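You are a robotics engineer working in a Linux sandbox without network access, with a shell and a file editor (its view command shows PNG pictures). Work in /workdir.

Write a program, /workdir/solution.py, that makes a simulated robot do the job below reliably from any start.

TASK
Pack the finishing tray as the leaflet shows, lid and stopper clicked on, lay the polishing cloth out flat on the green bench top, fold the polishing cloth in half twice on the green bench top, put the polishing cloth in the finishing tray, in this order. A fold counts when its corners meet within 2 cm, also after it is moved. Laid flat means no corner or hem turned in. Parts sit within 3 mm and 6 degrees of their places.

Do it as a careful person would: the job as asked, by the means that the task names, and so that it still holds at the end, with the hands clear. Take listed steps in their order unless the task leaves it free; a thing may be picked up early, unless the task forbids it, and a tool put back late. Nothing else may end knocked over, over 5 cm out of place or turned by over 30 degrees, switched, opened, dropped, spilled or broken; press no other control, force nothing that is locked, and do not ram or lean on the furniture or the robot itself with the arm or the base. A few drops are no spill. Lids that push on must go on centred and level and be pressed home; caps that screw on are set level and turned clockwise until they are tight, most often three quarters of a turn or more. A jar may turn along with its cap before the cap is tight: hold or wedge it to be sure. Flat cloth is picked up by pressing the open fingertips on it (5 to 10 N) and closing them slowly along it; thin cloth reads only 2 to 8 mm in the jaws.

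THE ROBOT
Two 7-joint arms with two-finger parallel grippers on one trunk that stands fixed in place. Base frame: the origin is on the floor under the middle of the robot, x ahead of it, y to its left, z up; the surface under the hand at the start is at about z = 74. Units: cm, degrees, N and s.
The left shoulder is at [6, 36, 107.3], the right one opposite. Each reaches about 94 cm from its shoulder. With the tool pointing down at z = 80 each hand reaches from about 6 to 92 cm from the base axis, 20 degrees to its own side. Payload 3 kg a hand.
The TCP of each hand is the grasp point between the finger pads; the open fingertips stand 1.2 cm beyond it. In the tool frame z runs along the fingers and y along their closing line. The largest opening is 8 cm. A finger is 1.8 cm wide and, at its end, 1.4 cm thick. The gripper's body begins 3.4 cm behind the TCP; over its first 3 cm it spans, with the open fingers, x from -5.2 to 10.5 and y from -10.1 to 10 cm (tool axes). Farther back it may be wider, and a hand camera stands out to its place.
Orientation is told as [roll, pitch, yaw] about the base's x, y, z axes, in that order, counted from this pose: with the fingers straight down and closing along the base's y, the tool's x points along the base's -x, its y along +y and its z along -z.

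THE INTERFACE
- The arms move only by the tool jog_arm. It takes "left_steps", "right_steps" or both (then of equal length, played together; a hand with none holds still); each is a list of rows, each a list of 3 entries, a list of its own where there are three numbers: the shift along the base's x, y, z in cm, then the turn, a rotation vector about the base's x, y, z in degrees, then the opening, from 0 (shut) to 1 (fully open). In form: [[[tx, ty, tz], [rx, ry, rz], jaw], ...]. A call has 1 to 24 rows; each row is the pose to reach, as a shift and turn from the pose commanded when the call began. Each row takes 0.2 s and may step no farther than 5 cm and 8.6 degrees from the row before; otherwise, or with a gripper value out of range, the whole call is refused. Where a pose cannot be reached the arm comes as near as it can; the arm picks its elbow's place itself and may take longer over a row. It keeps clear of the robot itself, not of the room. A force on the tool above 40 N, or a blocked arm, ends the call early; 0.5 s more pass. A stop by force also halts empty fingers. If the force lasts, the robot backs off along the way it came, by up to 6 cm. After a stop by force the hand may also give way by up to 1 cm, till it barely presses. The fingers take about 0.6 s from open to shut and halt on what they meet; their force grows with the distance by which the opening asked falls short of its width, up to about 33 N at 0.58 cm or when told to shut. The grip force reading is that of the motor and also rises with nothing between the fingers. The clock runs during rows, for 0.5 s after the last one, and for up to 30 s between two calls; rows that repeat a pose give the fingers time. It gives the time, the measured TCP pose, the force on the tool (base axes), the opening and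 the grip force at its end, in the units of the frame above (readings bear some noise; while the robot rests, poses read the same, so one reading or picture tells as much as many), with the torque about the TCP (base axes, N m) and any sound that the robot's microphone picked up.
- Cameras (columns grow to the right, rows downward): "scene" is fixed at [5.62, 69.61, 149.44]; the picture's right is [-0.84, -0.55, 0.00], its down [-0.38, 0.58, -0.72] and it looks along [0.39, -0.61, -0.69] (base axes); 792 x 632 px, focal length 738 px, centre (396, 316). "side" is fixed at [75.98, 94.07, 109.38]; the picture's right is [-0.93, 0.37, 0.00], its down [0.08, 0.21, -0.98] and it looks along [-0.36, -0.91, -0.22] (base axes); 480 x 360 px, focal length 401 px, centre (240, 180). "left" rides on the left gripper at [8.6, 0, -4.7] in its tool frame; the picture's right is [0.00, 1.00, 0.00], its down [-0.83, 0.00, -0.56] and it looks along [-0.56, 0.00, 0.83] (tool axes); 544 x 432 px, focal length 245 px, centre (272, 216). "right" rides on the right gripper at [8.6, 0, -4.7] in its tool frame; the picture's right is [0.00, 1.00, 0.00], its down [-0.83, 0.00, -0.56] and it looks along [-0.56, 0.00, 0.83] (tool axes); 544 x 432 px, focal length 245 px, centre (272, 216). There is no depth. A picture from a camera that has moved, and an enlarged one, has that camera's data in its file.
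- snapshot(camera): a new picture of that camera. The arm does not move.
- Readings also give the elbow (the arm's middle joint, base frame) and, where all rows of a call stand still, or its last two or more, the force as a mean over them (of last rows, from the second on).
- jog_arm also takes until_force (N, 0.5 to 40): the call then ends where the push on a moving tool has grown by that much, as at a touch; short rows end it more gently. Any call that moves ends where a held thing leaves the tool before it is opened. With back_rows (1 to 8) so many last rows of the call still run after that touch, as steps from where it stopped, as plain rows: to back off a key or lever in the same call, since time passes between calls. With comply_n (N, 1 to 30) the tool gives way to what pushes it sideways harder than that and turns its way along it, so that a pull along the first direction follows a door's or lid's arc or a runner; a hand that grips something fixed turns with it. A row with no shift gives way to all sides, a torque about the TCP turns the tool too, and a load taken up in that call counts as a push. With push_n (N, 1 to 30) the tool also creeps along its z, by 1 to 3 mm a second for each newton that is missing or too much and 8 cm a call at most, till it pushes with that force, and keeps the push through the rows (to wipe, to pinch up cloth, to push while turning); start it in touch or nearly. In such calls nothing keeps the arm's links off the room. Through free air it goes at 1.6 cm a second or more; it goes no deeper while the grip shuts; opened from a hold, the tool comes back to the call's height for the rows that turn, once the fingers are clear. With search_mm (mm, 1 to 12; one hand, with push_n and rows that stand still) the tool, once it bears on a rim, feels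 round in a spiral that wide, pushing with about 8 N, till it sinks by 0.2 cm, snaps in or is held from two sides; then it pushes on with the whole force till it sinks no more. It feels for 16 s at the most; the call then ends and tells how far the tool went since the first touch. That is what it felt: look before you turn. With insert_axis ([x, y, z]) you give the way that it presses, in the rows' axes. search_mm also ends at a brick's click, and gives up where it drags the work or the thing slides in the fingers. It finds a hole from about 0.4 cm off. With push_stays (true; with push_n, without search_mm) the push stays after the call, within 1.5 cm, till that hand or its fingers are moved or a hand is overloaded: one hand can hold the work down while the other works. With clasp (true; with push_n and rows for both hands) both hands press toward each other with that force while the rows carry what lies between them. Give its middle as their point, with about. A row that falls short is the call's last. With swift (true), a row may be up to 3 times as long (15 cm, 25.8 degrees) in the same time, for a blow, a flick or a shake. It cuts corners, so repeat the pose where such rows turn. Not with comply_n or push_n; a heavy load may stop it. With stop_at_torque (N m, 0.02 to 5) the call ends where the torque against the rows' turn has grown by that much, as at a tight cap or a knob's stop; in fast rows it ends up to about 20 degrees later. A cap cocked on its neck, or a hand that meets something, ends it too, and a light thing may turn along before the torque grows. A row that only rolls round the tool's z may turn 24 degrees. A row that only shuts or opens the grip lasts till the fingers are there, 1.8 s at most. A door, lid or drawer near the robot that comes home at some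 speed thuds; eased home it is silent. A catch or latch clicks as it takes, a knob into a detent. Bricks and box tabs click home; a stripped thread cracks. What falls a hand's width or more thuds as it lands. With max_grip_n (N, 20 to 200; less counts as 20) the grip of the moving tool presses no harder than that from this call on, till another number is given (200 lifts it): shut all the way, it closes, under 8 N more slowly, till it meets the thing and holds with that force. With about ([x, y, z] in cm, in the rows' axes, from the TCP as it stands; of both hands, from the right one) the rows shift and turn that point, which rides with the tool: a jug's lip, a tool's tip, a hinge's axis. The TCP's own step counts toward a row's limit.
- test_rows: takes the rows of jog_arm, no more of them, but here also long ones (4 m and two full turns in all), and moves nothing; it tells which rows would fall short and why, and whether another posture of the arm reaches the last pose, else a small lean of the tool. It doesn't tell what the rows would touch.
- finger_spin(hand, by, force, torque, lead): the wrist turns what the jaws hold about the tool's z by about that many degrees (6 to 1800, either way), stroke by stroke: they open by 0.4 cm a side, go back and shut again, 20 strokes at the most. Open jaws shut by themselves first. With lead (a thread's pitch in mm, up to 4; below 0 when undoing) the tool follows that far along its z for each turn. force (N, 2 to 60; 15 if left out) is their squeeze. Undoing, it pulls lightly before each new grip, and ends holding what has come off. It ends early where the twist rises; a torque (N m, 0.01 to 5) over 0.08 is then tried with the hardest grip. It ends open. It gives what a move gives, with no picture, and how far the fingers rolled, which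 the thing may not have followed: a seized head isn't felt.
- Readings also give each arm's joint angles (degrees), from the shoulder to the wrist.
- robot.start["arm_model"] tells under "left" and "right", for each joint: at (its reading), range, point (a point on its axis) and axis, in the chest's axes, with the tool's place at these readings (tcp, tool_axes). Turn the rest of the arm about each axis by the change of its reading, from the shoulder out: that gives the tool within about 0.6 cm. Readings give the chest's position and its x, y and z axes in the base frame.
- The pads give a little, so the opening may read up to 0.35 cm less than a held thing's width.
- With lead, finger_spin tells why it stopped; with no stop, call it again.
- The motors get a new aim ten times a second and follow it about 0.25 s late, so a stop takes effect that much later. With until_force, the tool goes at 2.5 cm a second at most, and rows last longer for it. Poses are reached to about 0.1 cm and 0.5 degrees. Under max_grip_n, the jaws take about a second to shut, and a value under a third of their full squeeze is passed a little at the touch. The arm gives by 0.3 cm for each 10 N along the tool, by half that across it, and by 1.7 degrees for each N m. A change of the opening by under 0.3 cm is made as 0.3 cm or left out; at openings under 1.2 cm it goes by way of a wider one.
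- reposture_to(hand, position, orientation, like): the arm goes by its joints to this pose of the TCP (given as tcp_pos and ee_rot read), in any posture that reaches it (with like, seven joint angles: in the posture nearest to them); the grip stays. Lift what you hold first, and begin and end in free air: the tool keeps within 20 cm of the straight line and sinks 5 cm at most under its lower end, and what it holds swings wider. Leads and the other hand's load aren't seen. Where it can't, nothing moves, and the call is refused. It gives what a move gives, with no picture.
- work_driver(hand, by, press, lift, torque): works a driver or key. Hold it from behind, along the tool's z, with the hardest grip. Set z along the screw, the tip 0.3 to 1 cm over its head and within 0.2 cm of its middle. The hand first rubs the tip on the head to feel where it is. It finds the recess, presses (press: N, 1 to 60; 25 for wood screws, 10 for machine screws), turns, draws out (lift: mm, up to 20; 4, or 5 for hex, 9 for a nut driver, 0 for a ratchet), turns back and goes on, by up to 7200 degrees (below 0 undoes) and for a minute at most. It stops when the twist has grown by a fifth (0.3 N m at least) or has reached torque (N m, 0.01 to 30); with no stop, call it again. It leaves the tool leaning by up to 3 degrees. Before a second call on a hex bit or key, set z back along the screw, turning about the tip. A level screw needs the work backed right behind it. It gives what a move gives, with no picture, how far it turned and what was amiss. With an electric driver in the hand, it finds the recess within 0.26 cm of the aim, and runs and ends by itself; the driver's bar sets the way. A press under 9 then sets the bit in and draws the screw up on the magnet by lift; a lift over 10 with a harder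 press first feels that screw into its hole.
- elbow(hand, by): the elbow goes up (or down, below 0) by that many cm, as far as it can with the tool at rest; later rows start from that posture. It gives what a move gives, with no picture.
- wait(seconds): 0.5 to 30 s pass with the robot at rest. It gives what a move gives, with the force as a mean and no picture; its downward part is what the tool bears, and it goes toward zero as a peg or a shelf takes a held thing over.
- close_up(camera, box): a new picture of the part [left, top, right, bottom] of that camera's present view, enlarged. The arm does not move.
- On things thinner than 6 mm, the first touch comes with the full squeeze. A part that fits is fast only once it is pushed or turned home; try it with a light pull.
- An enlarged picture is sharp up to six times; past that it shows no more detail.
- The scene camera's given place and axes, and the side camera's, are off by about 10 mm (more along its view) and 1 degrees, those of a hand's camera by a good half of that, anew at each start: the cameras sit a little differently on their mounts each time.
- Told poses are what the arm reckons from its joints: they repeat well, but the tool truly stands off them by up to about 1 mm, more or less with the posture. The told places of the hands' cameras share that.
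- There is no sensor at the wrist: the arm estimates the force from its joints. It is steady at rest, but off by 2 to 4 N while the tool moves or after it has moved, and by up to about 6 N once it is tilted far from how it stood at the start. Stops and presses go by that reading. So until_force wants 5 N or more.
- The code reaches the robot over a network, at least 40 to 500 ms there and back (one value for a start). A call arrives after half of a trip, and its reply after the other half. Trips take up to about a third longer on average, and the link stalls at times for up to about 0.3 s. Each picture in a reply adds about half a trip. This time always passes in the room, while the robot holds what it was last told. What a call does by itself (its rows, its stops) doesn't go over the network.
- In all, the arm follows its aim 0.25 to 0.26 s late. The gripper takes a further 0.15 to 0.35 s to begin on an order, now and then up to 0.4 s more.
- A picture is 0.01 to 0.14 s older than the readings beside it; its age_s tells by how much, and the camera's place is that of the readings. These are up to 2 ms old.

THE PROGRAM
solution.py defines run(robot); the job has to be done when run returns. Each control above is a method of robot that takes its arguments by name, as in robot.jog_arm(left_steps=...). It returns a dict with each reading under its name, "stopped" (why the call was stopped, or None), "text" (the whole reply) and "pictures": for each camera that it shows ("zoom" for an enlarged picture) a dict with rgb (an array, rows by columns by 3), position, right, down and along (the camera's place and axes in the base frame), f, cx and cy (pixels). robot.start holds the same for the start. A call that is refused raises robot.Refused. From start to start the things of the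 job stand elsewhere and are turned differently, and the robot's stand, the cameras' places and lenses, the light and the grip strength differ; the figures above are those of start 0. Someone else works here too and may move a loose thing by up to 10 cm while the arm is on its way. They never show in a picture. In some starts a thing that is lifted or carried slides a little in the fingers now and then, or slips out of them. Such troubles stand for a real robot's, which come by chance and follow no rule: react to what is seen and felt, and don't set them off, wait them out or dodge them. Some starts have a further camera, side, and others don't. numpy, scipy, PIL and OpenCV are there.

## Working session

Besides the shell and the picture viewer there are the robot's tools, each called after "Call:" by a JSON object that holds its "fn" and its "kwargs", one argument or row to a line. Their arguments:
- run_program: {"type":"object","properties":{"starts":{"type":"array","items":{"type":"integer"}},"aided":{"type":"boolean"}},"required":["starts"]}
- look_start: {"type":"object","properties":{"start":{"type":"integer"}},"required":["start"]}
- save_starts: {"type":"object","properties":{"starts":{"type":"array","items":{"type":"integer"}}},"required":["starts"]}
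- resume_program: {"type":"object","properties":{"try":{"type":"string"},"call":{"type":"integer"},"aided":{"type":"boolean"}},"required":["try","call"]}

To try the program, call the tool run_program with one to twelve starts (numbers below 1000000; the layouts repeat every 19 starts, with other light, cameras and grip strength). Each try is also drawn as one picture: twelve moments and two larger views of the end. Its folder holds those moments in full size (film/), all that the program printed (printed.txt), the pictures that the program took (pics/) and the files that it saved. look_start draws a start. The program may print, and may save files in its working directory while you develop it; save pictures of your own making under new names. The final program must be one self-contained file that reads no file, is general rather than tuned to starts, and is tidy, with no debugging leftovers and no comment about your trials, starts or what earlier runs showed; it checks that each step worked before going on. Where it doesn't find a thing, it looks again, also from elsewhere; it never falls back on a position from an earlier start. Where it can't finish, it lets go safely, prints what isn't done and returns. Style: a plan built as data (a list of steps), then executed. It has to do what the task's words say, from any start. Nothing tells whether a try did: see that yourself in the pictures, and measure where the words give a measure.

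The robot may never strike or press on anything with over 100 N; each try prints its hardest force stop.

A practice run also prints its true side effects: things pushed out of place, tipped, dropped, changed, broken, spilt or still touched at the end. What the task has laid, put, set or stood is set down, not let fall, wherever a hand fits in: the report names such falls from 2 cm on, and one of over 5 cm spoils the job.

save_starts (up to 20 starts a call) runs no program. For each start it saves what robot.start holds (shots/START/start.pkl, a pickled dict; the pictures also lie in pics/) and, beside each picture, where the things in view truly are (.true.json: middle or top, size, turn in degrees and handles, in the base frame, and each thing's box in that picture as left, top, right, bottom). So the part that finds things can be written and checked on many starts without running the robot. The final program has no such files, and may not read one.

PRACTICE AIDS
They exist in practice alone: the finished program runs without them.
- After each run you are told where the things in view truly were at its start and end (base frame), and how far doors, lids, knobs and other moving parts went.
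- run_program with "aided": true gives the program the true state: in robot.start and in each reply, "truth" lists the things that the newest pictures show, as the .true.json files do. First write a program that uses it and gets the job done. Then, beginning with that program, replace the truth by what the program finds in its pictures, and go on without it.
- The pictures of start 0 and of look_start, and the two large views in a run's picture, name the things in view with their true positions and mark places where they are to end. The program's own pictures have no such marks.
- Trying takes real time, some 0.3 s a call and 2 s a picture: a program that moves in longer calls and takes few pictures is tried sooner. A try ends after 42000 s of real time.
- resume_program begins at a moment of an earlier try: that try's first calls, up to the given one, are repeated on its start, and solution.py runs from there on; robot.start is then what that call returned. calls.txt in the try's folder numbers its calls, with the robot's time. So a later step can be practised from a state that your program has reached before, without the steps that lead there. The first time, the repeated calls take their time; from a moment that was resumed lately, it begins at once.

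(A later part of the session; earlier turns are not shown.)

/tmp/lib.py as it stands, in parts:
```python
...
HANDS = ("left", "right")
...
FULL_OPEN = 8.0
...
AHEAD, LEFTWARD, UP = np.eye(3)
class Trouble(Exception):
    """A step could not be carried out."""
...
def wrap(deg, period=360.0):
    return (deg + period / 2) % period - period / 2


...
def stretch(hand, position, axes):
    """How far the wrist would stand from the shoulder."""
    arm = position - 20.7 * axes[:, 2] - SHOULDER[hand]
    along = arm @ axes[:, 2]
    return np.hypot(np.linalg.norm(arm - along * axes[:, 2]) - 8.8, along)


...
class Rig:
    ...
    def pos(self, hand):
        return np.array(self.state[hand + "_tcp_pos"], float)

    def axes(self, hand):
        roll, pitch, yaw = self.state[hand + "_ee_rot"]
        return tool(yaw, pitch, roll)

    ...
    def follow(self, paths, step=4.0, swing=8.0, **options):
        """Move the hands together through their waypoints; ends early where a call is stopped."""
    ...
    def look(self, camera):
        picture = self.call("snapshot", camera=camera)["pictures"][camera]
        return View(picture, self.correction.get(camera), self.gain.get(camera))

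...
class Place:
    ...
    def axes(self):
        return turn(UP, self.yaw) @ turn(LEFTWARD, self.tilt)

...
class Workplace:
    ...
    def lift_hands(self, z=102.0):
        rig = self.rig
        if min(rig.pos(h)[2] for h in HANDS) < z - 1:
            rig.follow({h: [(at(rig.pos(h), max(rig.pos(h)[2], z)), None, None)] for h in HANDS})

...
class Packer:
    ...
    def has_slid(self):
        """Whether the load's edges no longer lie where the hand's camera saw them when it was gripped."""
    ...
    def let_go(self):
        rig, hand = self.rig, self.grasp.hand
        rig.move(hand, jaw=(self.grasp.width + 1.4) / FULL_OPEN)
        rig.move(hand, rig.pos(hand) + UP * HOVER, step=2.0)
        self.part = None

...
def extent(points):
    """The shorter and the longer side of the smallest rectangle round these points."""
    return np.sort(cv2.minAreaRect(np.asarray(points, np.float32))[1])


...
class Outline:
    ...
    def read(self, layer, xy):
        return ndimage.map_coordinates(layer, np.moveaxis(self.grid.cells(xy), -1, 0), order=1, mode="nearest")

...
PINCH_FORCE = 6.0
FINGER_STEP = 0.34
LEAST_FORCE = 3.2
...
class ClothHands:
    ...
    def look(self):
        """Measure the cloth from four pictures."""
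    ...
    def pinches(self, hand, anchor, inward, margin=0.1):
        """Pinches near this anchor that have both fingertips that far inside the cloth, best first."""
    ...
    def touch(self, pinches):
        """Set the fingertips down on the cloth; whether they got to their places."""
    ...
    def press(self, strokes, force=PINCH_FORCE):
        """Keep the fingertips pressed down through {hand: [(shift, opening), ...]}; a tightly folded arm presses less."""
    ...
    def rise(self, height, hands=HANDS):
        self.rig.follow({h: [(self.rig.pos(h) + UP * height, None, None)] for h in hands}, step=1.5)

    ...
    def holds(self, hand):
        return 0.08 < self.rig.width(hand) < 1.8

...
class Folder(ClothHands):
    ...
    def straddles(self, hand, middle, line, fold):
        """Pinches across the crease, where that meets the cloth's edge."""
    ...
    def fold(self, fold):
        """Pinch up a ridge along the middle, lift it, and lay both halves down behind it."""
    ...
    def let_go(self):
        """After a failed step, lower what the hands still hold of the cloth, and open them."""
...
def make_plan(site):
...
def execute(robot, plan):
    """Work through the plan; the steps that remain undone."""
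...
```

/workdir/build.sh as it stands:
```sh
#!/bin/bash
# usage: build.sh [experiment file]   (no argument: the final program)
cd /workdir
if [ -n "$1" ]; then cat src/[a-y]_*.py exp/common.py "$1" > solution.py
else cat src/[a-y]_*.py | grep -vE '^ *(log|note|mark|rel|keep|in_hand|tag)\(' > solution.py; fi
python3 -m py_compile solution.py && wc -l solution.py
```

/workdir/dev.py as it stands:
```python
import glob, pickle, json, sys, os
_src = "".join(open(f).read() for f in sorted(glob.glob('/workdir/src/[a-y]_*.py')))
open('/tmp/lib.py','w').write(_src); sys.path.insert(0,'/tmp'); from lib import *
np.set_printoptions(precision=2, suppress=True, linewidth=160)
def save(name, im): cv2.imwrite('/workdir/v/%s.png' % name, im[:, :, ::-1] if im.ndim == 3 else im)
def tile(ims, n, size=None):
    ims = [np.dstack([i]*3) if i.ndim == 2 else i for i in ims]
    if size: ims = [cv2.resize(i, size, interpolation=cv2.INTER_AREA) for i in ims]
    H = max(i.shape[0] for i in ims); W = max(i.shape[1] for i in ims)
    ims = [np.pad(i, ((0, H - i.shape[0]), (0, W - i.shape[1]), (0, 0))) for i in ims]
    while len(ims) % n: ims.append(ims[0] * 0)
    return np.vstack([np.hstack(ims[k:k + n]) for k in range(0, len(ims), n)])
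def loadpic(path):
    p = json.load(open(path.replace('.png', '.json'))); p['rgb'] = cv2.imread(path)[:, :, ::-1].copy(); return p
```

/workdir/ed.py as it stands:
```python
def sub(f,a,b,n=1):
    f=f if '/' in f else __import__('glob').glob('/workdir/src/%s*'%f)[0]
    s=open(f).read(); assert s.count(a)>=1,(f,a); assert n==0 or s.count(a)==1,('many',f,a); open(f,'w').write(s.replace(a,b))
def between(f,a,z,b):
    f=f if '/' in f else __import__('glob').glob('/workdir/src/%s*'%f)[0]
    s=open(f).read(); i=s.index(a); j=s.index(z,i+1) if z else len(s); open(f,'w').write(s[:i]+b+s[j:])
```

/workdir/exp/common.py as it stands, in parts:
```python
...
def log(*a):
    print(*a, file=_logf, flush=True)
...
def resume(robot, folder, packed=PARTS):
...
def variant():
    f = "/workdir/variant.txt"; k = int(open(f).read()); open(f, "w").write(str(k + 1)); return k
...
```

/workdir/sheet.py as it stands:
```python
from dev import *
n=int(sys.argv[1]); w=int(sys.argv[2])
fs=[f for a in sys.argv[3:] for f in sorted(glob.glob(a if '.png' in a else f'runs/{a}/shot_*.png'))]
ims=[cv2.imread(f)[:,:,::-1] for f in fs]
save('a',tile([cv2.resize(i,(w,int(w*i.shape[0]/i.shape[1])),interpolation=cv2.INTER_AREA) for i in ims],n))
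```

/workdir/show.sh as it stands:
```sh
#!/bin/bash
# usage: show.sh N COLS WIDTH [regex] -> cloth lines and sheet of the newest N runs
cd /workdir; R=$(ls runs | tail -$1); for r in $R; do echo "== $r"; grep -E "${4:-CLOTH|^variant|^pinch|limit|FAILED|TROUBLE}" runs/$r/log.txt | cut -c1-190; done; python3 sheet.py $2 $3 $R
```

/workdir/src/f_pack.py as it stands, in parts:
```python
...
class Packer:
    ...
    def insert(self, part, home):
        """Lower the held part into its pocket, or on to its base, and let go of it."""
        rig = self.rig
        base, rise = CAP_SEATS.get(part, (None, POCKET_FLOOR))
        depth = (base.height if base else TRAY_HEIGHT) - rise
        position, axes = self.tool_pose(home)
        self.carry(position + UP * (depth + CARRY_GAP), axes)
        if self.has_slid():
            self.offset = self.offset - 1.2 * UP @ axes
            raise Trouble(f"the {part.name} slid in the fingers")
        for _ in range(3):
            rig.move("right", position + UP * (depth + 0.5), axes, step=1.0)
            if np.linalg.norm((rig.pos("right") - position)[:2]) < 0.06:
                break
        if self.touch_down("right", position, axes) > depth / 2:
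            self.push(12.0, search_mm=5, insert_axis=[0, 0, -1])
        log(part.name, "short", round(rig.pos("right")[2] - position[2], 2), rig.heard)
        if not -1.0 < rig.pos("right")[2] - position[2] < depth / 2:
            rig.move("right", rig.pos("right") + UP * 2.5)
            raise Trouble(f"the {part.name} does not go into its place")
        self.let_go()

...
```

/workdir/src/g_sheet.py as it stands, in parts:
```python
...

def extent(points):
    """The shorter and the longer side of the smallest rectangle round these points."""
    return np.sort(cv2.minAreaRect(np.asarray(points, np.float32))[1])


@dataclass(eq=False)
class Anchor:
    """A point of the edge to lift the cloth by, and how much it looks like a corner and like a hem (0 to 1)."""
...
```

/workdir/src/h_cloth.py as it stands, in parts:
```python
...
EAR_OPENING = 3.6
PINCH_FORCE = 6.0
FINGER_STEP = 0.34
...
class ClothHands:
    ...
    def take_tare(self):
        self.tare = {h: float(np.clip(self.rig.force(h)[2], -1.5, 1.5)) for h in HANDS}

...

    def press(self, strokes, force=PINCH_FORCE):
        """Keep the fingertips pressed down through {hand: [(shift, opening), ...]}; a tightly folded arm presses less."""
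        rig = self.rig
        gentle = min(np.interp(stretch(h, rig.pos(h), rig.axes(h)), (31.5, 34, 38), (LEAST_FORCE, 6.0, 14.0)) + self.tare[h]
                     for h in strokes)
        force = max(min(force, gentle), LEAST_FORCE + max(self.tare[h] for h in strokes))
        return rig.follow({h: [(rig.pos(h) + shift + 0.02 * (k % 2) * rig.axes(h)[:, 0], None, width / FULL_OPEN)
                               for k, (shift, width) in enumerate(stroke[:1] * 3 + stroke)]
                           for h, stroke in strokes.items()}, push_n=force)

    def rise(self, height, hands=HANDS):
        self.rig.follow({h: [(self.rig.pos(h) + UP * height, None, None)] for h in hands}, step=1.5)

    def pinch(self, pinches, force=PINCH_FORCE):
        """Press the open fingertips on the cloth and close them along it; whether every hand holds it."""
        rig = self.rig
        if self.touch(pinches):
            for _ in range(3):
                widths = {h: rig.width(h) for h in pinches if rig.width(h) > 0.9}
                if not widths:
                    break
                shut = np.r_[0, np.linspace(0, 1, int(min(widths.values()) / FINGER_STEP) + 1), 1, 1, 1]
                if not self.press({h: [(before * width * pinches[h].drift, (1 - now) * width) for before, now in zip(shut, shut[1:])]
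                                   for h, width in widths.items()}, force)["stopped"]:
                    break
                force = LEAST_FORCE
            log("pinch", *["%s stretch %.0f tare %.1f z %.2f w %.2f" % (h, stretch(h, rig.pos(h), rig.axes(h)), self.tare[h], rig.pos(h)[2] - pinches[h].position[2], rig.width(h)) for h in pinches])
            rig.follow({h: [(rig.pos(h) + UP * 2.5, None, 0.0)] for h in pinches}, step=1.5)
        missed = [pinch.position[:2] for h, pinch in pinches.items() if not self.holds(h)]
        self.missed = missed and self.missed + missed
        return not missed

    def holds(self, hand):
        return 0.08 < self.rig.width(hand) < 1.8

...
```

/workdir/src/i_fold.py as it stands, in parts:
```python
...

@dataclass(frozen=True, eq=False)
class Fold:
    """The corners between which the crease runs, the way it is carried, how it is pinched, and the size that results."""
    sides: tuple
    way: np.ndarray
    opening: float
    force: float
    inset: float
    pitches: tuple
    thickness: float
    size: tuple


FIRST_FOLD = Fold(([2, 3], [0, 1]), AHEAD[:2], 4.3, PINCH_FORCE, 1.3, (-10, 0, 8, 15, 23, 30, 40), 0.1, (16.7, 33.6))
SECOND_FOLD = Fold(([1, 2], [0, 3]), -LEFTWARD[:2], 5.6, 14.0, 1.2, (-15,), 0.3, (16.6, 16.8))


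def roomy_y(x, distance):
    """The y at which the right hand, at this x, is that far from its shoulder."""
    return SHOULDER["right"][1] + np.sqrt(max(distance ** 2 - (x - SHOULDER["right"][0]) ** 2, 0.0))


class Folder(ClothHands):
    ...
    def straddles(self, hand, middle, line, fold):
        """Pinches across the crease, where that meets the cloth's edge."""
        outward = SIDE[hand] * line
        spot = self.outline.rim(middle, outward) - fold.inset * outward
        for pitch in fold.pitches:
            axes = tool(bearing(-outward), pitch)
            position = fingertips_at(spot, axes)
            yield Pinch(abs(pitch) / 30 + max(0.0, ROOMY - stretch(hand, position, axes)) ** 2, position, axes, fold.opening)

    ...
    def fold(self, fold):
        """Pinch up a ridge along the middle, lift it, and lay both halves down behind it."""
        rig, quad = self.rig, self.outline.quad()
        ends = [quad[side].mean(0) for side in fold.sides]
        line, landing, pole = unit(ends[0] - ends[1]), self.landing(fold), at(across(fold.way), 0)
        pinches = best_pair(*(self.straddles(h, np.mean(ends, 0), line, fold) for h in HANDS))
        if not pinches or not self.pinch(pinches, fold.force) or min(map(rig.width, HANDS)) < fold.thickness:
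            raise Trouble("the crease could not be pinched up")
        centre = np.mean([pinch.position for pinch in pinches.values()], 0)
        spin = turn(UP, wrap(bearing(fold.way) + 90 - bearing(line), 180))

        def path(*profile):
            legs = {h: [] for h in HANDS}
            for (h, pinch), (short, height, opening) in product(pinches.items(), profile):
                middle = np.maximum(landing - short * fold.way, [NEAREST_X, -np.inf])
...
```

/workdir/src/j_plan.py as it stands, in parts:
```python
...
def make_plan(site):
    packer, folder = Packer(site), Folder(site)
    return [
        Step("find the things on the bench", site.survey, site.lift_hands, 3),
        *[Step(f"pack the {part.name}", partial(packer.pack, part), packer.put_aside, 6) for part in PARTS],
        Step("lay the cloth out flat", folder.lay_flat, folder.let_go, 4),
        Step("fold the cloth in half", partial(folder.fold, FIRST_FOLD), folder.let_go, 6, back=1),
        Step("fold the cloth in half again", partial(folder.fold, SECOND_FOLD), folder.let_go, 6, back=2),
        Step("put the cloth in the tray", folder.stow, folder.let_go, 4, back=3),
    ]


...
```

```bash
cd /workdir && grep -E -B3 -A2 "^pinch" runs/095_start1/log.txt | grep -vE "CLOTH|elbow" | sed 's/ F\[[^]]*\]//g; s/t=[0-9]* ([0-9]*s)//; s/was asked.*//' | cut -c1-190; grep -E "^(measured|TROUBLE|view_tray|match|DONE)|short|left the" runs/095_start11/log.txt | sed 's/Place(foot=array//; s/np.float64//g; s/, yaw=.*centre/ /' | cut -c1-130 | head -60
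```

```text
#169   l [54.57, 22.79, 76.83] [0, 0, -34] w4.20 e-1  
#170   l [54.66, 22.7, 75.58] [0, 0, -34] w4.20 e-1 stopped in row 5 (left hand): TOUCH 
#171   l [54.59, 22.72, 75.57] [0, 0, -34] w0.00 e-1  
pinch left stretch 43 tare 1.5 z 0.27 w 0.00
#172   l [54.54, 22.66, 77.81] [0, 0, -34] w0.00 e-1  
#173   l [54.5, 22.73, 85.81] [0, 0, -34] w4.21 e-1  
--
#183   l [67.95, 23.29, 76.78] [0, 0, -30] w4.15 e-2  
#184   l [67.95, 23.33, 75.47] [0, 0, -30] w4.15 e-2 stopped in row 5 (left hand): TOUCH 
#185   l [68.05, 23.32, 75.47] [0, 0, -30] w0.23 e-2  
pinch left stretch 56 tare 0.5 z 0.17 w 0.23
#186   l [67.99, 23.28, 77.67] [0, 0, -30] w0.21 e-2  
#187   l [41.96, 11.5, 120.78] [-1, -3, -63] w0.21 e0  
--
#200   l [44.81, 33.68, 75.6] [0, 15, 19] w4.19 e-1 stopped in row 5 (left hand): TOUCH 
#201   r [33.92, 8.1, 75.43] [0, 0, 64] w4.20 e15  
#202   l [44.74, 33.65, 75.62] [0, 15, 19] w0.00 e-1 r [33.88, 8.22, 75.38] [0, 0, 64] w0.20 e15  
pinch left stretch 37 tare 1.5 z 0.13 w 0.00 right stretch 45 tare -1.5 z 0.08 w 0.20
#203   l [44.66, 33.62, 78.02] [0, 15, 19] w0.00 e-1 r [33.9, 8.06, 77.47] [0, 0, 64] w0.20 e14 stopped in row 2 (left hand): the held thing left the tool; the commanded p 
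move miss
--
#217   l [42.63, 12.01, 75.73] [0, -15, -162] w4.20 e-5 stopped in row 5 (left hand): TOUCH 
#218   r [32.24, 6.96, 75.55] [0, -15, 18] w4.17 e-6  
#219   l [42.57, 12.04, 75.71] [0, -15, -162] w0.30 e-5 r [32.39, 7.06, 75.57] [0, -15, 18] w0.29 e-6 stopped in row 15 (right hand): the held thing left the tool; the commanded 
pinch left stretch 40 tare 1.5 z 0.22 w 0.30 right stretch 40 tare -0.9 z 0.08 w 0.29
#220   l [42.59, 12.04, 78.14] [0, -15, -162] w0.00 e-5 r [32.41, 7.03, 77.99] [0, -15, 18] w0.23 e-6  
move miss
--
#232   l [43.91, 32.44, 75.62] [0, 15, 24] w4.99 e-2 stopped in row 6 (left hand): TOUCH 
#233   r [35.37, 5.47, 75.43] [0, 0, 91] w4.20 e18  
#234   l [43.9, 32.45, 75.61] [0, 15, 24] w0.20 e-2 r [35.35, 5.5, 75.45] [0, 0, 92] w0.33 e18  
pinch left stretch 36 tare 1.5 z 0.12 w 0.20 right stretch 43 tare -1.5 z 0.15 w 0.33
#235   l [43.95, 32.39, 78.01] [0, 15, 24] w0.20 e-2 r [35.36, 5.46, 77.56] [0, 0, 92] w0.20 e18  
move toward -9
--
#255   l [44.71, 4.52, 75.41] [0, 0, -118] w4.24 e-2  
#256   r [37.17, -17.1, 75.68] [0, 30, -50] w4.19 e15  
#257   l [44.63, 4.51, 75.36] [0, 0, -118] w0.20 e-2 r [37.12, -17.13, 75.7] [0, 30, -50] w0.16 e15  
pinch left stretch 43 tare 1.3 z 0.06 w 0.20 right stretch 33 tare -1.0 z 0.11 w 0.16
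#258   l [44.64, 4.55, 77.73] [0, 0, -118] w0.20 e-2 r [37.1, -17.05, 78.02] [0, 30, -50] w0.16 e14  
move away -13
--
#280   r [48.74, -11.71, 75.57] [0, 0, 47] w4.20 e24 stopped in row 5 (right hand): TOUCH 
#281   l [40.29, 6.72, 75.42] [-1, 0, -88] w1.40 e1 r [48.84, -11.8, 75.55] [0, 0, 47] w1.33 e24 stopped in row 12 (right hand): the held thing left the tool; the commanded 
#282   l [40.28, 6.68, 75.42] [-1, 0, -88] w0.00 e1 r [48.89, -11.73, 75.5] [0, 0, 47] w0.29 e23  
pinch left stretch 38 tare 1.5 z 0.12 w 0.00 right stretch 42 tare -1.5 z 0.20 w 0.29
#283   l [40.29, 6.73, 77.78] [-1, 0, -88] w0.00 e1 r [48.83, -11.76, 77.74] [0, 0, 47] w0.26 e23  
move miss
--
#296   l [52.28, 6.44, 75.67] [0, 15, -40] w4.20 e2  
#297   r [38.54, 4.85, 75.61] [0, -15, 5] w4.96 e-6  
#298   l [52.27, 6.38, 75.67] [0, 15, -40] w0.20 e2 r [38.62, 4.99, 75.61] [0, -15, 5] w0.23 e-6  
pinch left stretch 53 tare 1.5 z 0.18 w 0.20 right stretch 42 tare -1.5 z 0.12 w 0.23
#299   l [52.19, 6.42, 77.93] [0, 15, -40] w0.20 e2 r [38.5, 4.83, 77.73] [0, -15, 5] w0.23 e-7  
move toward -14
DONE find the things on the bench
view_tray [ 37.07 -38.11  74.  ] 0.0 0.50
measured wax tin ([35.58, 15.53, 74.  ]) ': [35.5, 15.5, 76.0], 'yaw': 169.0, 'tilt': 0, 'foot_top_z': [74.0, 78.0]}
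#46  t=76 (2s) r [38.85, 3.75, 79.89] [0, 0, 30] w0.00 F[-0.2, -0.5, -0.6] e2 stopped in row 8 (right hand): the held thing left t
TROUBLE pack the wax tin the wax tin left the fingers
DONE let go
view_tray [ 37.08 -38.07  74.  ] 0.0 0.50
measured wax tin ([38.91,  6.  , 74.  ]) ': [38.9, 6.0, 76.0], 'yaw': 157.0, 'tilt': 0, 'foot_top_z': [74.0, 78.0]}
#67  t=117 (5s) r [48.33, -29.44, 81.49] [0, 0, 1] w0.00 F[0.8, 1.0, 0.1] e-0 stopped in row 21 (right hand): the held thing left 
TROUBLE pack the wax tin the wax tin left the fingers
DONE let go
view_tray [ 36.83 -39.49  74.  ] -2.8 0.50
measured wax tin ([ 48.44, -21.95,  74.  ]) ': [48.4, -21.9, 76.0], 'yaw': 136.0, 'tilt': 0, 'foot_top_z': [74.0, 78.0]}
match wax tin 0.83
wax tin short -0.0 
DONE pack the wax tin
view_tray [ 36.82 -39.5   74.  ] -2.9 0.48
measured wax tin lid ([35.59, -1.74, 74.  ]) ': [35.6, -1.7, 74.6], 'yaw': 20.0, 'tilt': 0, 'foot_top_z': [74.0, 75.3]}
match wax tin lid 0.8
wax tin lid short 0.07 
DONE pack the wax tin lid
view_tray [ 36.74 -39.88  74.  ] -4.0 0.47
measured teak oil bottle ([33.87, 35.03, 74.  ]) ': [33.9, 34.9, 78.1], 'yaw': 60.0, 'tilt': 0, 'foot_top_z': [74.0, 82.2]}
match teak oil bottle 0.67
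teak oil bottle short -0.03 
DONE pack the teak oil bottle
view_tray [ 36.76 -39.85  74.  ] -4.0 0.45
measured bottle stopper ([24.41, 19.5 , 74.  ]) ': [24.4, 19.5, 75.2], 'yaw': -44.0, 'tilt': 0, 'foot_top_z': [74.0, 76.4]}
match bottle stopper 0.64
bottle stopper short 0.1 
DONE pack the bottle stopper
view_tray [ 36.77 -39.86  74.  ] -4.1 0.45
measured cork rubbing block ([34.86, 26.13, 74.  ]) ': [34.9, 26.1, 75.8], 'yaw': -53.0, 'tilt': 0, 'foot_top_z': [74.0, 77.6]}
measured cork rubbing block ([34.93, 26.23, 74.  ]) ': [34.9, 26.1, 75.8], 'yaw': -53.0, 'tilt': 0, 'foot_top_z': [74.0, 77.6]}
match cork rubbing block 0.06
TROUBLE pack the cork rubbing block the cork rubbing block slid in the fingers
DONE let go
view_tray [ 36.74 -39.88  74.  ] -4.1 0.45
measured cork rubbing block ([39.98, -3.9 , 74.  ]) ': [40.0, -3.9, 75.8], 'yaw': 160.0, 'tilt': 0, 'foot_top_z': [74.0, 77.6]}
#210  t=369 (2s) r [38.24, -11.86, 78.86] [0, 0, -1] w0.05 F[-1.8, 1.6, 5.5] e9 stopped in row 6 (right hand): the held thing left
TROUBLE pack the cork rubbing block the cork rubbing block left the fingers
DONE let go
view_tray [ 36.75 -39.88  74.  ] -4.1 0.45
measured cork rubbing block ([ 38.48, -10.94,  74.  ]) ': [38.4, -10.8, 75.8], 'yaw': 176.0, 'tilt': 0, 'foot_top_z': [74.0, 77.6]
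match cork rubbing block 0.28
TROUBLE pack the cork rubbing block the cork rubbing block slid in the fingers
DONE let go
view_tray [ 36.72 -39.91  74.  ] -4.0 0.44
measured cork rubbing block ([39.96, -4.01, 74.  ]) ': [39.9, -3.9, 75.8], 'yaw': 160.0, 'tilt': 0, 'foot_top_z': [74.0, 77.6]}
match cork rubbing block 0.15
TROUBLE pack the cork rubbing block the cork rubbing block slid in the fingers
DONE let go
view_tray [ 36.78 -39.87  74.  ] -4.1 0.45
measured cork rubbing block ([39.86, -3.84, 74.  ]) ': [39.9, -3.9, 75.8], 'yaw': 160.0, 'tilt': 0, 'foot_top_z': [74.0, 77.6]}
match cork rubbing block 0.74
cork rubbing block short -0.05 
DONE pack the cork rubbing block
DONE lay the cloth out flat
DONE fold the cloth in half
#423  t=818 (21s) l [42.39, 6.4, 75.6] [0, -15, -179] w0.74 F[0.9, 2.1, 1.9] e-1 r [27.92, 6.47, 75.59] [0, -15, 1] w0.72 F[1.2, 2
```

```bash
cd /workdir && grep -l "fold2" runs/*/log.txt; f=$(grep -l "fold2" runs/*/log.txt | tail -1); grep -E "^variant" $f; grep -A7 "^poses" $f | cut -c1-200 | sed -n '1p;3,8p'; grep -E "^(inhand held|match)" runs/095_start11/log.txt; grep -E "^#(169|199|216|279) " runs/095_start1/log.txt | cut -c1-170; grep -E "^#(171|202|219|281) " runs/095_start1/log.txt | cut -c1-170
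```

```text
runs/019_start0/log.txt
runs/020_start0/log.txt
runs/025_start0/log.txt
runs/031_start0/log.txt
runs/034_start0/log.txt
runs/050_start0/log.txt
runs/051_start0/log.txt
runs/052_start0/log.txt
runs/053_start0/log.txt
runs/084_start3/log.txt
variant fold2 {'force': 14.0, 'inset': 1.2}
poses [('left', array([56.7, -4.3, 75.5]), -181, array([-0.26,  0.01, -0.97])), ('right', array([42. , -3.8, 75.5]), -1, array([ 0.26, -0.01, -0.97]))]
#9  t=798 (2s) l [56.78, -4.33, 85.05] [0, -15, 179] w5.63 F[1.6, -1.5, 1.5] e2 r [41.96, -3.72, 85.04] [0, -15, -1] w5.49 F[-1.1, -1.0, 0.8] e4  
#10  t=800 (1s) l [56.79, -4.29, 76.91] [0, -15, 179] w5.63 F[1.0, -2.0, 0.6] e2 r [42.03, -3.92, 77.03] [0, -15, -1] w5.49 F[-0.9, -0.3, 0.4] e6  
#11  t=802 (5s) l [56.71, -4.37, 75.58] [0, -15, 178] w5.63 F[0.2, -1.8, 3.1] e2 stopped in row 5 (left hand): TOUCH was asked; the commanded pose now lies  
#12  t=805 (7s) r [42.01, -3.76, 75.59] [0, -15, -1] w5.48 F[-0.9, -0.9, 2.5] e6  
#13  t=817 (64s) l [56.8, -4.44, 75.55] [0, -15, 178] w0.47 F[0.4, -2.5, 15.3] e2 r [42.17, -3.63, 75.57] [0, -15, -1] w0.53 F[-0.7, -0.4, 14.3] e6  
pinch left stretch 61 tare 0.6 z 0.06 w 0.47 right stretch 38 tare 0.4 z 0.08 w 0.53
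match wax tin 0.83
inhand held wax tin [ 0.04 -0.06  0.03] tilt 1 w 5.18
match wax tin lid 0.8
inhand held wax tin lid [-0.02  0.03  0.02] tilt 0 w 5.66
match teak oil bottle 0.67
inhand held teak oil bottle [ 0.04 -0.   -0.01] tilt 0 w 3.48
match bottle stopper 0.64
inhand held bottle stopper [ 0.04 -0.01  0.02] tilt 0 w 2.26
match cork rubbing block 0.06
inhand held cork rubbing block [0.11 0.07 1.03] tilt 0 w 5.47
match cork rubbing block 0.28
inhand held cork rubbing block [-0.   -0.02  0.24] tilt 0 w 5.5
match cork rubbing block 0.15
inhand held cork rubbing block [0.08 0.05 0.39] tilt 0 w 5.5
match cork rubbing block 0.74
inhand held cork rubbing block [ 0.06  0.03 -0.02] tilt 0 w 5.52
#169  t=301 (3s) l [54.57, 22.79, 76.83] [0, 0, -34] w4.20 F[-0.3, 0.4, 2.3] e-1  
#199  t=378 (2s) l [44.79, 33.75, 76.99] [0, 15, 18] w4.19 F[-1.7, -0.3, 1.7] e-1 r [33.89, 8.14, 76.78] [0, 0, 64] w4.20 F[-0.4, 0.7, -1.5] e15  
#216  t=417 (2s) l [42.54, 12.08, 77.03] [0, -15, -162] w4.20 F[-1.0, 0.6, 1.6] e-5 r [32.24, 6.91, 77.04] [0, -15, 18] w4.17 F[-2.4, -1.3, -0.9] e-6  
#279  t=572 (6s) l [40.29, 6.73, 75.44] [0, 0, -88] w4.20 F[-0.8, 0.3, 3.4] e1 stopped in row 5 (left hand): TOUCH was asked; the commanded pose now lies  
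#171  t=313 (33s) l [54.59, 22.72, 75.57] [0, 0, -34] w0.00 F[-0.9, -0.9, 5.8] e-1  
#202  t=392 (37s) l [44.74, 33.65, 75.62] [0, 15, 19] w0.00 F[-0.3, -0.6, 3.2] e-1 r [33.88, 8.22, 75.38] [0, 0, 64] w0.20 F[-1.4, -0.7, 7.9] e15  
#219  t=432 (29s) l [42.57, 12.04, 75.71] [0, -15, -162] w0.30 F[-0.2, 0.8, 4.4] e-5 r [32.39, 7.06, 75.57] [0, -15, 18] w0.29 F[-1.2, 0.8, -2.8] e-6 stopped in row 15 (r
#281  t=579 (22s) l [40.29, 6.72, 75.42] [-1, 0, -88] w1.40 F[-0.4, -0.1, 2.7] e1 r [48.84, -11.8, 75.55] [0, 0, 47] w1.33 F[-3.0, 1.1, -0.2] e24 stopped in row 12 (right
```

```bash
cd /workdir && grep -E "^#(14|15|16) " runs/084_start3/log.txt | cut -c1-170; cat > /tmp/e.py <<'EOF'
from ed import *
between('h_','    def press(self','    def rise(','''    def press(self, strokes, force=PINCH_FORCE):
        """Keep the fingertips pressed down through {hand: [(shift, opening), ...]}; a tightly folded arm presses less."""
        rig, tare = self.rig, max(self.tare[h] for h in strokes)
        gentle = min(np.interp(stretch(h, rig.pos(h), rig.axes(h)), (31.5, 34, 38), (LEAST_FORCE, 6.0, 14.0)) + self.tare[h]
                     for h in strokes)
        return rig.follow({h: [(rig.pos(h) + shift + 0.02 * (k % 2) * rig.axes(h)[:, 0], None, width / FULL_OPEN)
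                               for k, (shift, width) in enumerate(stroke[:1] * 3 + stroke)]
                           for h, stroke in strokes.items()}, push_n=max(min(force + tare, gentle), LEAST_FORCE + tare, 1.0))

''')
between('h_','    def pinch(self','    def holds(','''    def gather(self, pinches, force):
        """Close the pressed fingertips along the cloth, going on more gently after a stop by force."""
        rig = self.rig
        for _ in range(4):
            widths = {h: rig.width(h) for h in pinches}
            shut = np.r_[0, np.linspace(0, 1, int(max(widths.values()) / FINGER_STEP) + 1), 1, 1, 1]
            stopped = self.press({h: [(before * width * pinches[h].drift, (1 - now) * width) for before, now in zip(shut, shut[1:])]
                                  for h, width in widths.items()}, force)["stopped"]
            if not stopped:
                break
            if "force" in stopped:
                force = max(force / 2, LEAST_FORCE)

    def pinch(self, pinches, force=PINCH_FORCE, together=False):
        """Pinch the cloth up; whether every hand holds it."""
        rig = self.rig
        if self.touch(pinches):
            for group in [pinches] if together else [{h: pinches[h]} for h in pinches]:
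                self.gather(group, force)
            log("pinch", *["%s stretch %.0f tare %.1f z %.2f w %.2f" % (h, stretch(h, rig.pos(h), rig.axes(h)), self.tare[h], rig.pos(h)[2] - pinches[h].position[2], rig.width(h)) for h in pinches])
            rig.follow({h: [(rig.pos(h) + UP * 2.5, None, 0.0)] for h in pinches}, step=1.5)
            log("pinched", *[rig.width(h) for h in pinches])
        missed = [pinch.position[:2] for h, pinch in pinches.items() if not self.holds(h)]
        self.missed = missed and self.missed + missed
        return not missed

''')
sub('h_','-1.5, 1.5)) for h in HANDS}','-2.5, 2.5)) for h in HANDS}')
sub('h_','PINCH_FORCE = 6.0','PINCH_FORCE = 7.0')
sub('i_','self.pinch(pinches, fold.force)','self.pinch(pinches, fold.force, together=True)')
sub('i_','(-15,), 0.3,','(-15,), 0.1,')
sub('f_','''        if self.has_slid():
            self.offset = self.offset - 1.2 * UP @ axes
            raise Trouble(f"the {part.name} slid in the fingers")
''','''        if self.has_slid():
            self.offset = self.offset - 1.2 * UP @ axes
            if base:
                raise Trouble(f"the {part.name} slid in the fingers")
''')
sub('f_','position + UP * (depth + 0.5), axes, step=1.0)','position + UP * (depth + 0.5), axes, step=1.0, until_force=8.0)')
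sub('j_','packer.put_aside, 6)','packer.put_aside, 10)')
EOF
PYTHONPATH=. python3 /tmp/e.py; cat > exp/c2.py <<'EOF'
ROUNDS = 10
def run(robot):
    V = eval(open("/workdir/variants.txt").read()); folder, first = V[variant() % len(V)]
    rig, site, pk = resume(robot, folder)
    plan = make_plan(site); ch = plan[6].let_go.__self__
    for s in plan[6:]: s.tries = 1
    try:
        if first > 6: ch.where = ch.middle; ch.look()
        left = execute(robot, plan[first:])
        site.lift_hands(); print("undone", [s.goal for s in left])
    except Exception as e:
        print(traceback.format_exc()[-600:]); log("FAILED", repr(e))
EOF
echo "[('095_start4',8),('095_start11',8)]" > variants.txt; echo 0 > variant.txt; ./build.sh exp/c2.py; tail -1 runs/095_start4/calls.txt | cut -c1-80; sed -n '316,323p' runs/095_start4/calls.txt | cut -c1-60
```

```text
#14  t=819 (13s) l [56.51, -4.35, 77.25] [0, -15, 178] w0.39 F[1.7, -1.9, 0.8] e2 r [42.15, -3.81, 77.45] [0, -15, -1] w0.45 F[-0.2, -0.6, 0.2] e6  
#15  t=823 (19s) l [55.88, 14.79, 92.13] [0, -15, 180] w0.39 F[0.5, -1.6, 1.4] e1 r [41.21, 14.97, 92.13] [0, -15, 0] w0.45 F[-0.6, -0.7, -1.0] e6  
#16 wait t=825 (7s) l [55.89, 14.79, 92.13] [0, -15, 180] w0.39 F[0.0, -1.0, 1.3] e1 r [41.19, 14.97, 92.14] [0, -15, 0] w0.45 F[-0.8, -0.5, -0.7] e6  
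2333 solution.py
337 670.1 s snapshot
316 621.6 s jog_arm
317 624.9 s jog_arm
318 625.0 s snapshot
319 625.1 s snapshot
320 627.5 s jog_arm
321 627.6 s snapshot
322 627.8 s snapshot
323 632.9 s jog_arm
```

Call:
{"fn": "resume_program", "kwargs": {
  "try": "095_start4",
  "call": 322,
  "aided": true
}}

```text
start 4: the program ran to its end; ended at 682 s after 29 calls; force stops 0; side effects: none; picture: runs/096_start4/film.png
truly, at the start (base frame, cm): wax tin middle [46.9, 28.8, 76.0], turned 95.0 degrees; teak oil bottle middle [62.5, 27.2, 78.1], turned 109.0 degrees; cork rubbing block middle [50.4, 2.7, 75.8], turned -119.0 degrees; wax tin lid middle [39.9, 18.5, 74.6], turned -78.0 degrees; bottle stopper middle [55.4, 25.5, 75.2], turned 103.0 degrees; polishing cloth middle [75.5, 12.7, 75.8], its own corners [[68.7, 18.2, 74.1], [64.8, 8.3, 74.3], [86.6, 14.8, 74.3], [83.4, 20.5, 74.1]], 25% lying open; green bench top top [63.5, -15.0, 74.0], turned -90.0 degrees; finishing tray top [48.5, -48.0, 74.6], turned -90.0 degrees; leaflet middle [80.6, -20.0, 87.3], turned -88.0 degrees; finishing tray middle [52.0, -48.0, 75.4], turned -90.0 degrees
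truly, at the end (base frame, cm): wax tin middle [63.2, -40.5, 77.2], turned 117.0 degrees; teak oil bottle middle [63.2, -48.3, 79.3], turned 75.0 degrees; cork rubbing block middle [63.1, -55.6, 77.0], turned -90.0 degrees; wax tin lid middle [63.2, -40.5, 79.0], turned -116.0 degrees; bottle stopper middle [63.2, -48.3, 83.4], turned 73.0 degrees; polishing cloth middle [48.0, -15.8, 74.3], its own corners [[40.5, -7.3, 74.2], [39.2, -9.8, 74.1], [40.7, -7.0, 74.1], [40.6, -7.0, 74.2]], 27% lying open; green bench top top [63.5, -15.0, 74.0], turned -90.0 degrees; finishing tray top [48.5, -48.0, 74.6], turned -90.0 degrees
Could not fold the cloth in half again: the cloth's corners do not meet
undone ['fold the cloth in half again', 'put the cloth in the tray']
```

```bash
cd /workdir; ./show.sh 1 4 400 'CLOTH|^variant|^pinch|limit|FAILED|TROUBLE|^size|^smooth|DONE|left the'
```

```text
== 096_start4
CLOTH #7 look1  A0.50 slack 8.6 ext [16.9 33.7] 42.4,10.7,0.1 42.3,-22.2,0.5 42.3,-22.8,0.1 42.5,11.0,0.1 | pairs 0.3 0.7 top 1.1 open 0.49
pinch left stretch 63 tare -0.1 z -0.00 w 0.25 right stretch 38 tare -0.6 z 0.08 w 0.34
pinched 0.25 0.31
CLOTH #18 hang 40.4,5.4,2.5 38.9,3.6,3.9 40.0,4.6,1.4 40.6,5.4,1.5 | spread 3.4 top 18.8 open 0.07
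CLOTH #29 look2 fold A0.26 slack 12.4 ext [17.  17.8] 40.5,-7.3,0.2 39.2,-9.8,0.1 40.7,-7.0,0.1 40.6,-7.0,0.2 | spread 3.2 top 1.8 open 0.27
size [17.   17.84] excess [0.4  1.04]
TROUBLE fold the cloth in half again the cloth's corners do not meet
DONE let go
```

```bash
cd /workdir && grep -hE "CLOTH.* fold A" runs/0[5-9]*/log.txt | cut -c1-170; cat > /tmp/e.py <<'EOF'
from ed import *
between('i_','@dataclass(frozen','def roomy_y','''@dataclass(frozen=True, eq=False)
class Fold:
    """The corners between which the crease runs, the way it is carried, how it is pinched, and the size that results.

    The first fold leaves a narrow lip of the lower layer showing, by which the second one lifts both layers.
    """
    sides: tuple
    way: np.ndarray
    lip: float
    opening: float
    force: float
    insets: dict
    pitches: tuple
    size: tuple


FIRST_FOLD = Fold(([2, 3], [0, 1]), AHEAD[:2], 0.8, 4.3, 7.0, {"left": 1.3, "right": 1.3}, (-10, 0, 8, 15, 23, 30, 40), (16.8, 33.6))
SECOND_FOLD = Fold(([1, 2], [0, 3]), -LEFTWARD[:2], 0.0, 4.6, 9.0, {"left": 1.7, "right": 1.3}, (-20,), (16.8, 16.6))


''')
sub('i_','fold.inset * outward','fold.insets[hand] * outward')
sub('i_','self.straddles(h, np.mean(ends, 0), line, fold)','self.straddles(h, np.mean(ends, 0) - fold.lip / 2 * fold.way, line, fold)')
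sub('i_',' or min(map(rig.width, HANDS)) < fold.thickness','')
between('g_','def extent(','@dataclass','''def extent(points):
    """The sides of the smallest rectangle round these points: the one nearer to the base's x, then the other."""
    _, sides, angle = cv2.minAreaRect(np.asarray(points, np.float32))
    return np.array(sides if abs(wrap(angle, 180)) < 45 else sides[::-1])


''')
EOF
PYTHONPATH=. python3 /tmp/e.py; echo "[('095_start4',7)]" > variants.txt; ./build.sh exp/c2.py
```

```text
CLOTH #309 look7 fold A0.50 slack 8.6 ext [16.8 33.6] 36.2,-16.2,0.3 36.1,17.0,0.2 35.9,17.3,0.1 36.6,-16.4,0.2 | pairs 0.4 0.5 top 0.6 open 0.53
CLOTH #330 look8 fold A0.33 slack 13.2 ext [19.5 28.9] 36.6,1.6,0.1 35.6,1.7,0.1 56.1,9.0,0.4 46.6,-3.5,0.0 | pairs 1.0 11.2 top 2.8 open 0.34
CLOTH #349 look9 fold A0.51 slack 8.5 ext [17.1 33.9] 41.2,-20.7,0.2 41.4,-20.3,0.1 41.7,13.1,0.1 41.4,13.0,0.2 | pairs 0.3 0.5 top 1.1 open 0.52
CLOTH #370 look10 fold A0.30 slack 13.5 ext [20.3 21.9] 41.2,2.3,0.1 50.9,-1.1,0.1 48.4,7.6,0.1 41.0,2.3,0.2 | spread 10.5 top 2.9 open 0.31
CLOTH #28 look2 fold A0.25 slack 12.3 ext [16.5 17.4] 40.9,1.7,0.1 41.4,2.3,0.1 40.3,2.8,0.2 40.1,2.6,0.3 | spread 1.3 top 1.7 open 0.28
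CLOTH #417 look7 fold A0.51 slack 8.5 ext [17.  33.8] 27.2,-10.5,0.1 27.1,-9.9,0.1 26.9,23.5,0.2 27.0,23.2,0.1 | pairs 0.3 0.6 top 1.0 open 0.52
CLOTH #322 look7 fold A0.51 slack 8.6 ext [17.  33.7] 42.4,10.7,0.1 42.3,-22.2,0.5 42.3,-22.8,0.1 42.5,11.0,0.1 | pairs 0.3 0.7 top 1.1 open 0.49
CLOTH #29 look2 fold A0.26 slack 12.4 ext [17.  17.8] 40.5,-7.3,0.2 39.2,-9.8,0.1 40.7,-7.0,0.1 40.6,-7.0,0.2 | spread 3.2 top 1.8 open 0.27
2337 solution.py
```

Call:
{"fn": "resume_program", "kwargs": {
  "try": "095_start4",
  "call": 303,
  "aided": true
}}

```text
start 4: the program ran to its end; ended at 637 s after 26 calls; force stops 0; side effects: none; picture: runs/097_start4/film.png
truly, at the start (base frame, cm): wax tin middle [46.9, 28.8, 76.0], turned 95.0 degrees; teak oil bottle middle [62.5, 27.2, 78.1], turned 109.0 degrees; cork rubbing block middle [50.4, 2.7, 75.8], turned -119.0 degrees; wax tin lid middle [39.9, 18.5, 74.6], turned -78.0 degrees; bottle stopper middle [55.4, 25.5, 75.2], turned 103.0 degrees; polishing cloth middle [75.5, 12.7, 75.8], its own corners [[68.7, 18.2, 74.1], [64.8, 8.3, 74.3], [86.6, 14.8, 74.3], [83.4, 20.5, 74.1]], 25% lying open; green bench top top [63.5, -15.0, 74.0], turned -90.0 degrees; finishing tray top [48.5, -48.0, 74.6], turned -90.0 degrees; leaflet middle [80.6, -20.0, 87.3], turned -88.0 degrees; finishing tray middle [52.0, -48.0, 75.4], turned -90.0 degrees
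truly, at the end (base frame, cm): wax tin middle [63.2, -40.5, 77.2], turned 117.0 degrees; teak oil bottle middle [63.2, -48.3, 79.3], turned 75.0 degrees; cork rubbing block middle [63.1, -55.6, 77.0], turned -90.0 degrees; wax tin lid middle [63.2, -40.5, 79.0], turned -116.0 degrees; bottle stopper middle [63.2, -48.3, 83.4], turned 73.0 degrees; polishing cloth middle [50.9, -5.4, 74.2], its own corners [[44.8, 12.1, 74.1], [42.5, -20.8, 74.5], [42.4, -22.5, 74.1], [43.7, 11.3, 74.1]], 51% lying open; green bench top top [63.5, -15.0, 74.0], turned -90.0 degrees; finishing tray top [48.5, -48.0, 74.6], turned -90.0 degrees
Could not fold the cloth in half: the cloth's corners do not meet
undone ['fold the cloth in half', 'fold the cloth in half again', 'put the cloth in the tray']
```

```bash
cd /workdir; ./show.sh 1 5 330 'CLOTH|^variant|^pinch|limit|FAILED|TROUBLE|^size|^smooth|DONE|left the'
```

```text
== 097_start4
CLOTH #7 look1  A1.00 slack 0.7 ext [33.5 33.6] 35.3,18.4,0.1 34.1,-14.2,0.4 67.5,-16.2,0.1 68.6,17.6,0.1 | pairs 32.6 33.3 top 0.8 open 1.00
pinch left stretch 42 tare 1.0 z 0.03 w 0.42 right stretch 42 tare 0.4 z 0.07 w 0.39
pinched 0.2 0.22
CLOTH #16 hang 32.0,11.3,4.2 28.6,-21.1,1.9 29.5,-22.8,1.5 31.9,10.4,1.7 | pairs 2.0 2.7 top 18.3 open 0.11
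CLOTH #26 look2 fold A0.51 slack 9.4 ext [16.9 34.5] 44.8,12.1,0.1 42.5,-20.8,0.5 42.4,-22.5,0.1 43.7,11.3,0.1 | pairs 1.4 1.7 top 2.0 open 0.51
size [16.87 34.52] excess [0.07 0.92]
TROUBLE fold the cloth in half the cloth's corners do not meet
DONE let go
```

```bash
cd /workdir && grep -A16 "^poses" runs/097_start4/log.txt | cut -c1-200; grep -A10 "^DONE lay" runs/095_start4/log.txt | cut -c1-200;  python3 sheet.py 3 520 097_start4 runs/096_start4/shot_02.png
```

```text
poses [('left', array([51.2, 16.6, 75.3]), -92, array([ 0.,  0., -1.])), ('right', array([ 50.4, -13.9,  75.3]), 88, array([ 0.,  0., -1.]))]
#8  t=596 (3s) l [51.14, 16.59, 85.08] [0, 0, -92] w4.28 F[-0.5, 1.6, -1.1] e1 r [50.31, -13.91, 85.03] [0, 0, 88] w4.31 F[-0.8, 0.8, -0.5] e18  
#9  t=598 (1s) l [51.23, 16.59, 76.74] [0, 0, -92] w4.28 F[-0.7, 0.9, 1.0] e1 r [50.42, -13.91, 76.75] [0, 0, 88] w4.31 F[-0.9, 0.5, 0.4] e19  
#10  t=600 (2s) l [51.17, 16.51, 75.39] [0, 0, -92] w4.28 F[-0.3, 0.1, 0.9] e1  
#11  t=601 (3s) r [50.34, -13.87, 75.39] [0, 0, 88] w4.31 F[1.0, 0.5, 2.0] e19  
#12  t=612 (21s) l [51.42, 16.54, 75.33] [0, 0, -92] w0.42 F[-0.3, 1.8, 8.1] e1 r [50.36, -13.85, 75.37] [0, 0, 88] w0.39 F[0.5, 0.9, 7.5] e19  
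pinch left stretch 42 tare 1.0 z 0.03 w 0.42 right stretch 42 tare 0.4 z 0.07 w 0.39
#13  t=613 (3s) l [51.19, 16.52, 77.47] [0, 0, -92] w0.20 F[-0.7, 0.6, -2.5] e1 r [50.28, -13.9, 77.54] [0, 0, 88] w0.22 F[-0.9, 1.4, -0.2] e19  
pinched 0.2 0.22
#14  t=618 (10s) l [30.2, 9.36, 91.94] [0, 0, -90] w0.20 F[0.4, 1.0, -0.1] e-3 r [30.34, -21.22, 91.95] [15, 0, 90] w0.22 F[-0.8, -0.9, -1.9] e23  
#15 wait t=619 (3s) l [30.22, 9.38, 91.93] [0, 0, -90] w0.20 F[0.4, 1.2, -0.1] e-3 r [30.35, -21.2, 91.95] [15, 0, 90] w0.22 F[-0.9, -0.8, -1.7] e23  
CLOTH #16 hang 32.0,11.3,4.2 28.6,-21.1,1.9 29.5,-22.8,1.5 31.9,10.4,1.7 | pairs 2.0 2.7 top 18.3 open 0.11
#17  t=624 (12s) l [57.12, 9.24, 75.92] [0, 0, -90] w0.20 F[-0.4, 1.3, 0.1] e2 r [57.28, -21.14, 75.87] [0, 0, 90] w0.22 F[-0.8, 1.2, -0.1] e19  
#18  t=626 (4s) l [58.66, 9.33, 75.93] [0, 0, -90] w2.97 F[-0.5, 1.2, -0.7] e3 r [58.76, -21.19, 75.91] [0, 0, 90] w2.94 F[-1.6, 1.3, -0.1] e19  
#19  t=628 (3s) l [58.69, 9.33, 84.3] [0, 0, -90] w2.97 F[0.3, 0.9, -1.1] e2 r [58.78, -21.13, 84.32] [0, 0, 90] w2.94 F[-0.8, 0.4, -1.2] e18  
move fold
#20  t=631 (1s) l [58.66, 9.31, 101.97] [0, 0, -90] w2.97 F[0.3, 1.7, 0.1] e1 r [58.87, -21.2, 102.02] [0, 0, 90] w2.94 F[-2.1, 0.8, -1.0] e16  
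DONE lay the cloth out flat
poses [('left', array([51.9, 16.6, 75.3]), -92, array([ 0.,  0., -1.])), ('right', array([ 50.8, -13.9,  75.3]), 88, array([ 0.,  0., -1.]))]
#304  t=590 (3s) l [51.79, 16.61, 85.09] [0, 0, -92] w4.28 F[0.4, 1.4, -0.9] e1 r [50.75, -13.92, 85.01] [0, 0, 88] w4.31 F[0.6, 1.0, -1.1] e16  
#305  t=592 (1s) l [51.86, 16.58, 76.78] [0, 0, -92] w4.28 F[0.7, 1.8, 1.8] e1 r [50.79, -13.95, 76.77] [0, 0, 88] w4.31 F[-0.6, -0.8, 1.2] e18  
#306  t=593 (2s) l [51.92, 16.55, 75.38] [0, 0, -92] w4.28 F[-0.3, 3.3, 0.0] e1  
#307  t=595 (4s) r [50.84, -13.96, 75.42] [0, 0, 88] w4.31 F[-0.7, 0.0, 2.2] e18 stopped in row 5 (right hand): TOUCH was asked; the commanded pose now lies 
#308  t=604 (17s) l [51.95, 16.54, 75.33] [0, 0, -92] w0.20 F[0.9, 0.6, 4.2] e1 r [50.86, -13.93, 75.39] [0, 0, 88] w0.22 F[-0.9, 0.8, 5.7] e18  
pinch left stretch 43 tare 1.5 z 0.03 w 0.20 right stretch 43 tare 1.2 z 0.09 w 0.22
#309  t=605 (2s) l [51.95, 16.58, 77.59] [0, 0, -92] w0.20 F[0.3, 1.4, -1.7] e1 r [50.86, -13.98, 77.66] [0, 0, 88] w0.22 F[-1.1, 0.7, -0.4] e17  
#310  t=609 (11s) l [30.17, 9.33, 91.93] [0, 0, -90] w0.20 F[2.0, 0.4, -1.6] e-3 r [30.27, -21.17, 91.95] [15, 0, 90] w0.22 F[0.4, -1.4, -1.5] e21  
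#311 wait t=611 (3s) l [30.13, 9.33, 91.94] [0, 0, -90] w0.20 F[1.7, 0.3, -1.5] e-3 r [30.27, -21.16, 91.95] [15, 0, 90] w0.22 F[0.0, -1.3, -1.4] e21  
```

View /workdir/v/a.png

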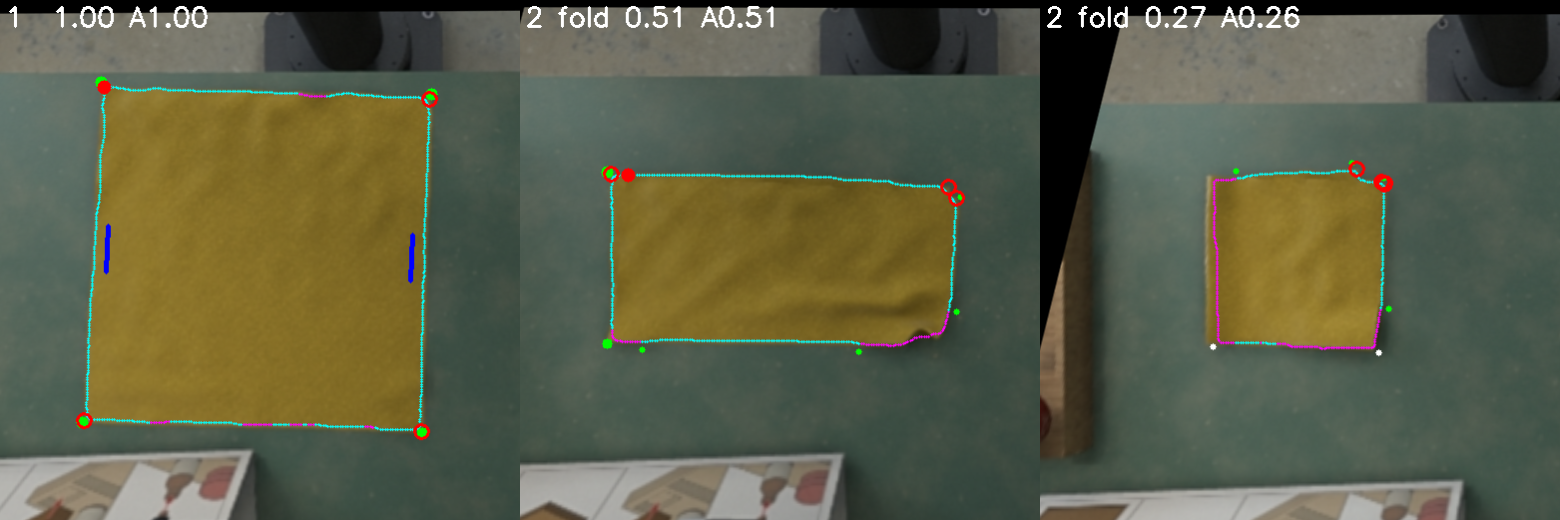

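```bash
cd /workdir && sed -i 's/AHEAD\[:2\], 0.8, 4.3, 7.0,/AHEAD[:2], 0.8, 4.3, 4.8,/' src/i_fold.py && cat > exp/c2.py <<'EOF'
import dataclasses
ROUNDS = 10
def run(robot):
    global FIRST_FOLD, SECOND_FOLD
    V = eval(open("/workdir/variants.txt").read()); folder, first, *v = V[variant() % len(V)]; log("variant", v)
    if v: FIRST_FOLD, SECOND_FOLD = dataclasses.replace(FIRST_FOLD, **v[0]), dataclasses.replace(SECOND_FOLD, **v[1]); globals().update(*v[2:])
    rig, site, pk = resume(robot, folder)
    plan = make_plan(site); ch = plan[6].let_go.__self__; ch.tolerance = 2.0
    for s in plan[6:]: s.tries = 1
    try:
        if first > 6: ch.where = ch.middle; ch.look()
        left = execute(robot, plan[first:])
        site.lift_hands(); print("undone", [s.goal for s in left])
    except Exception as e:
        print(traceback.format_exc()[-600:]); log("FAILED", repr(e))
EOF
./build.sh exp/c2.py
```

```text
2340 solution.py
```

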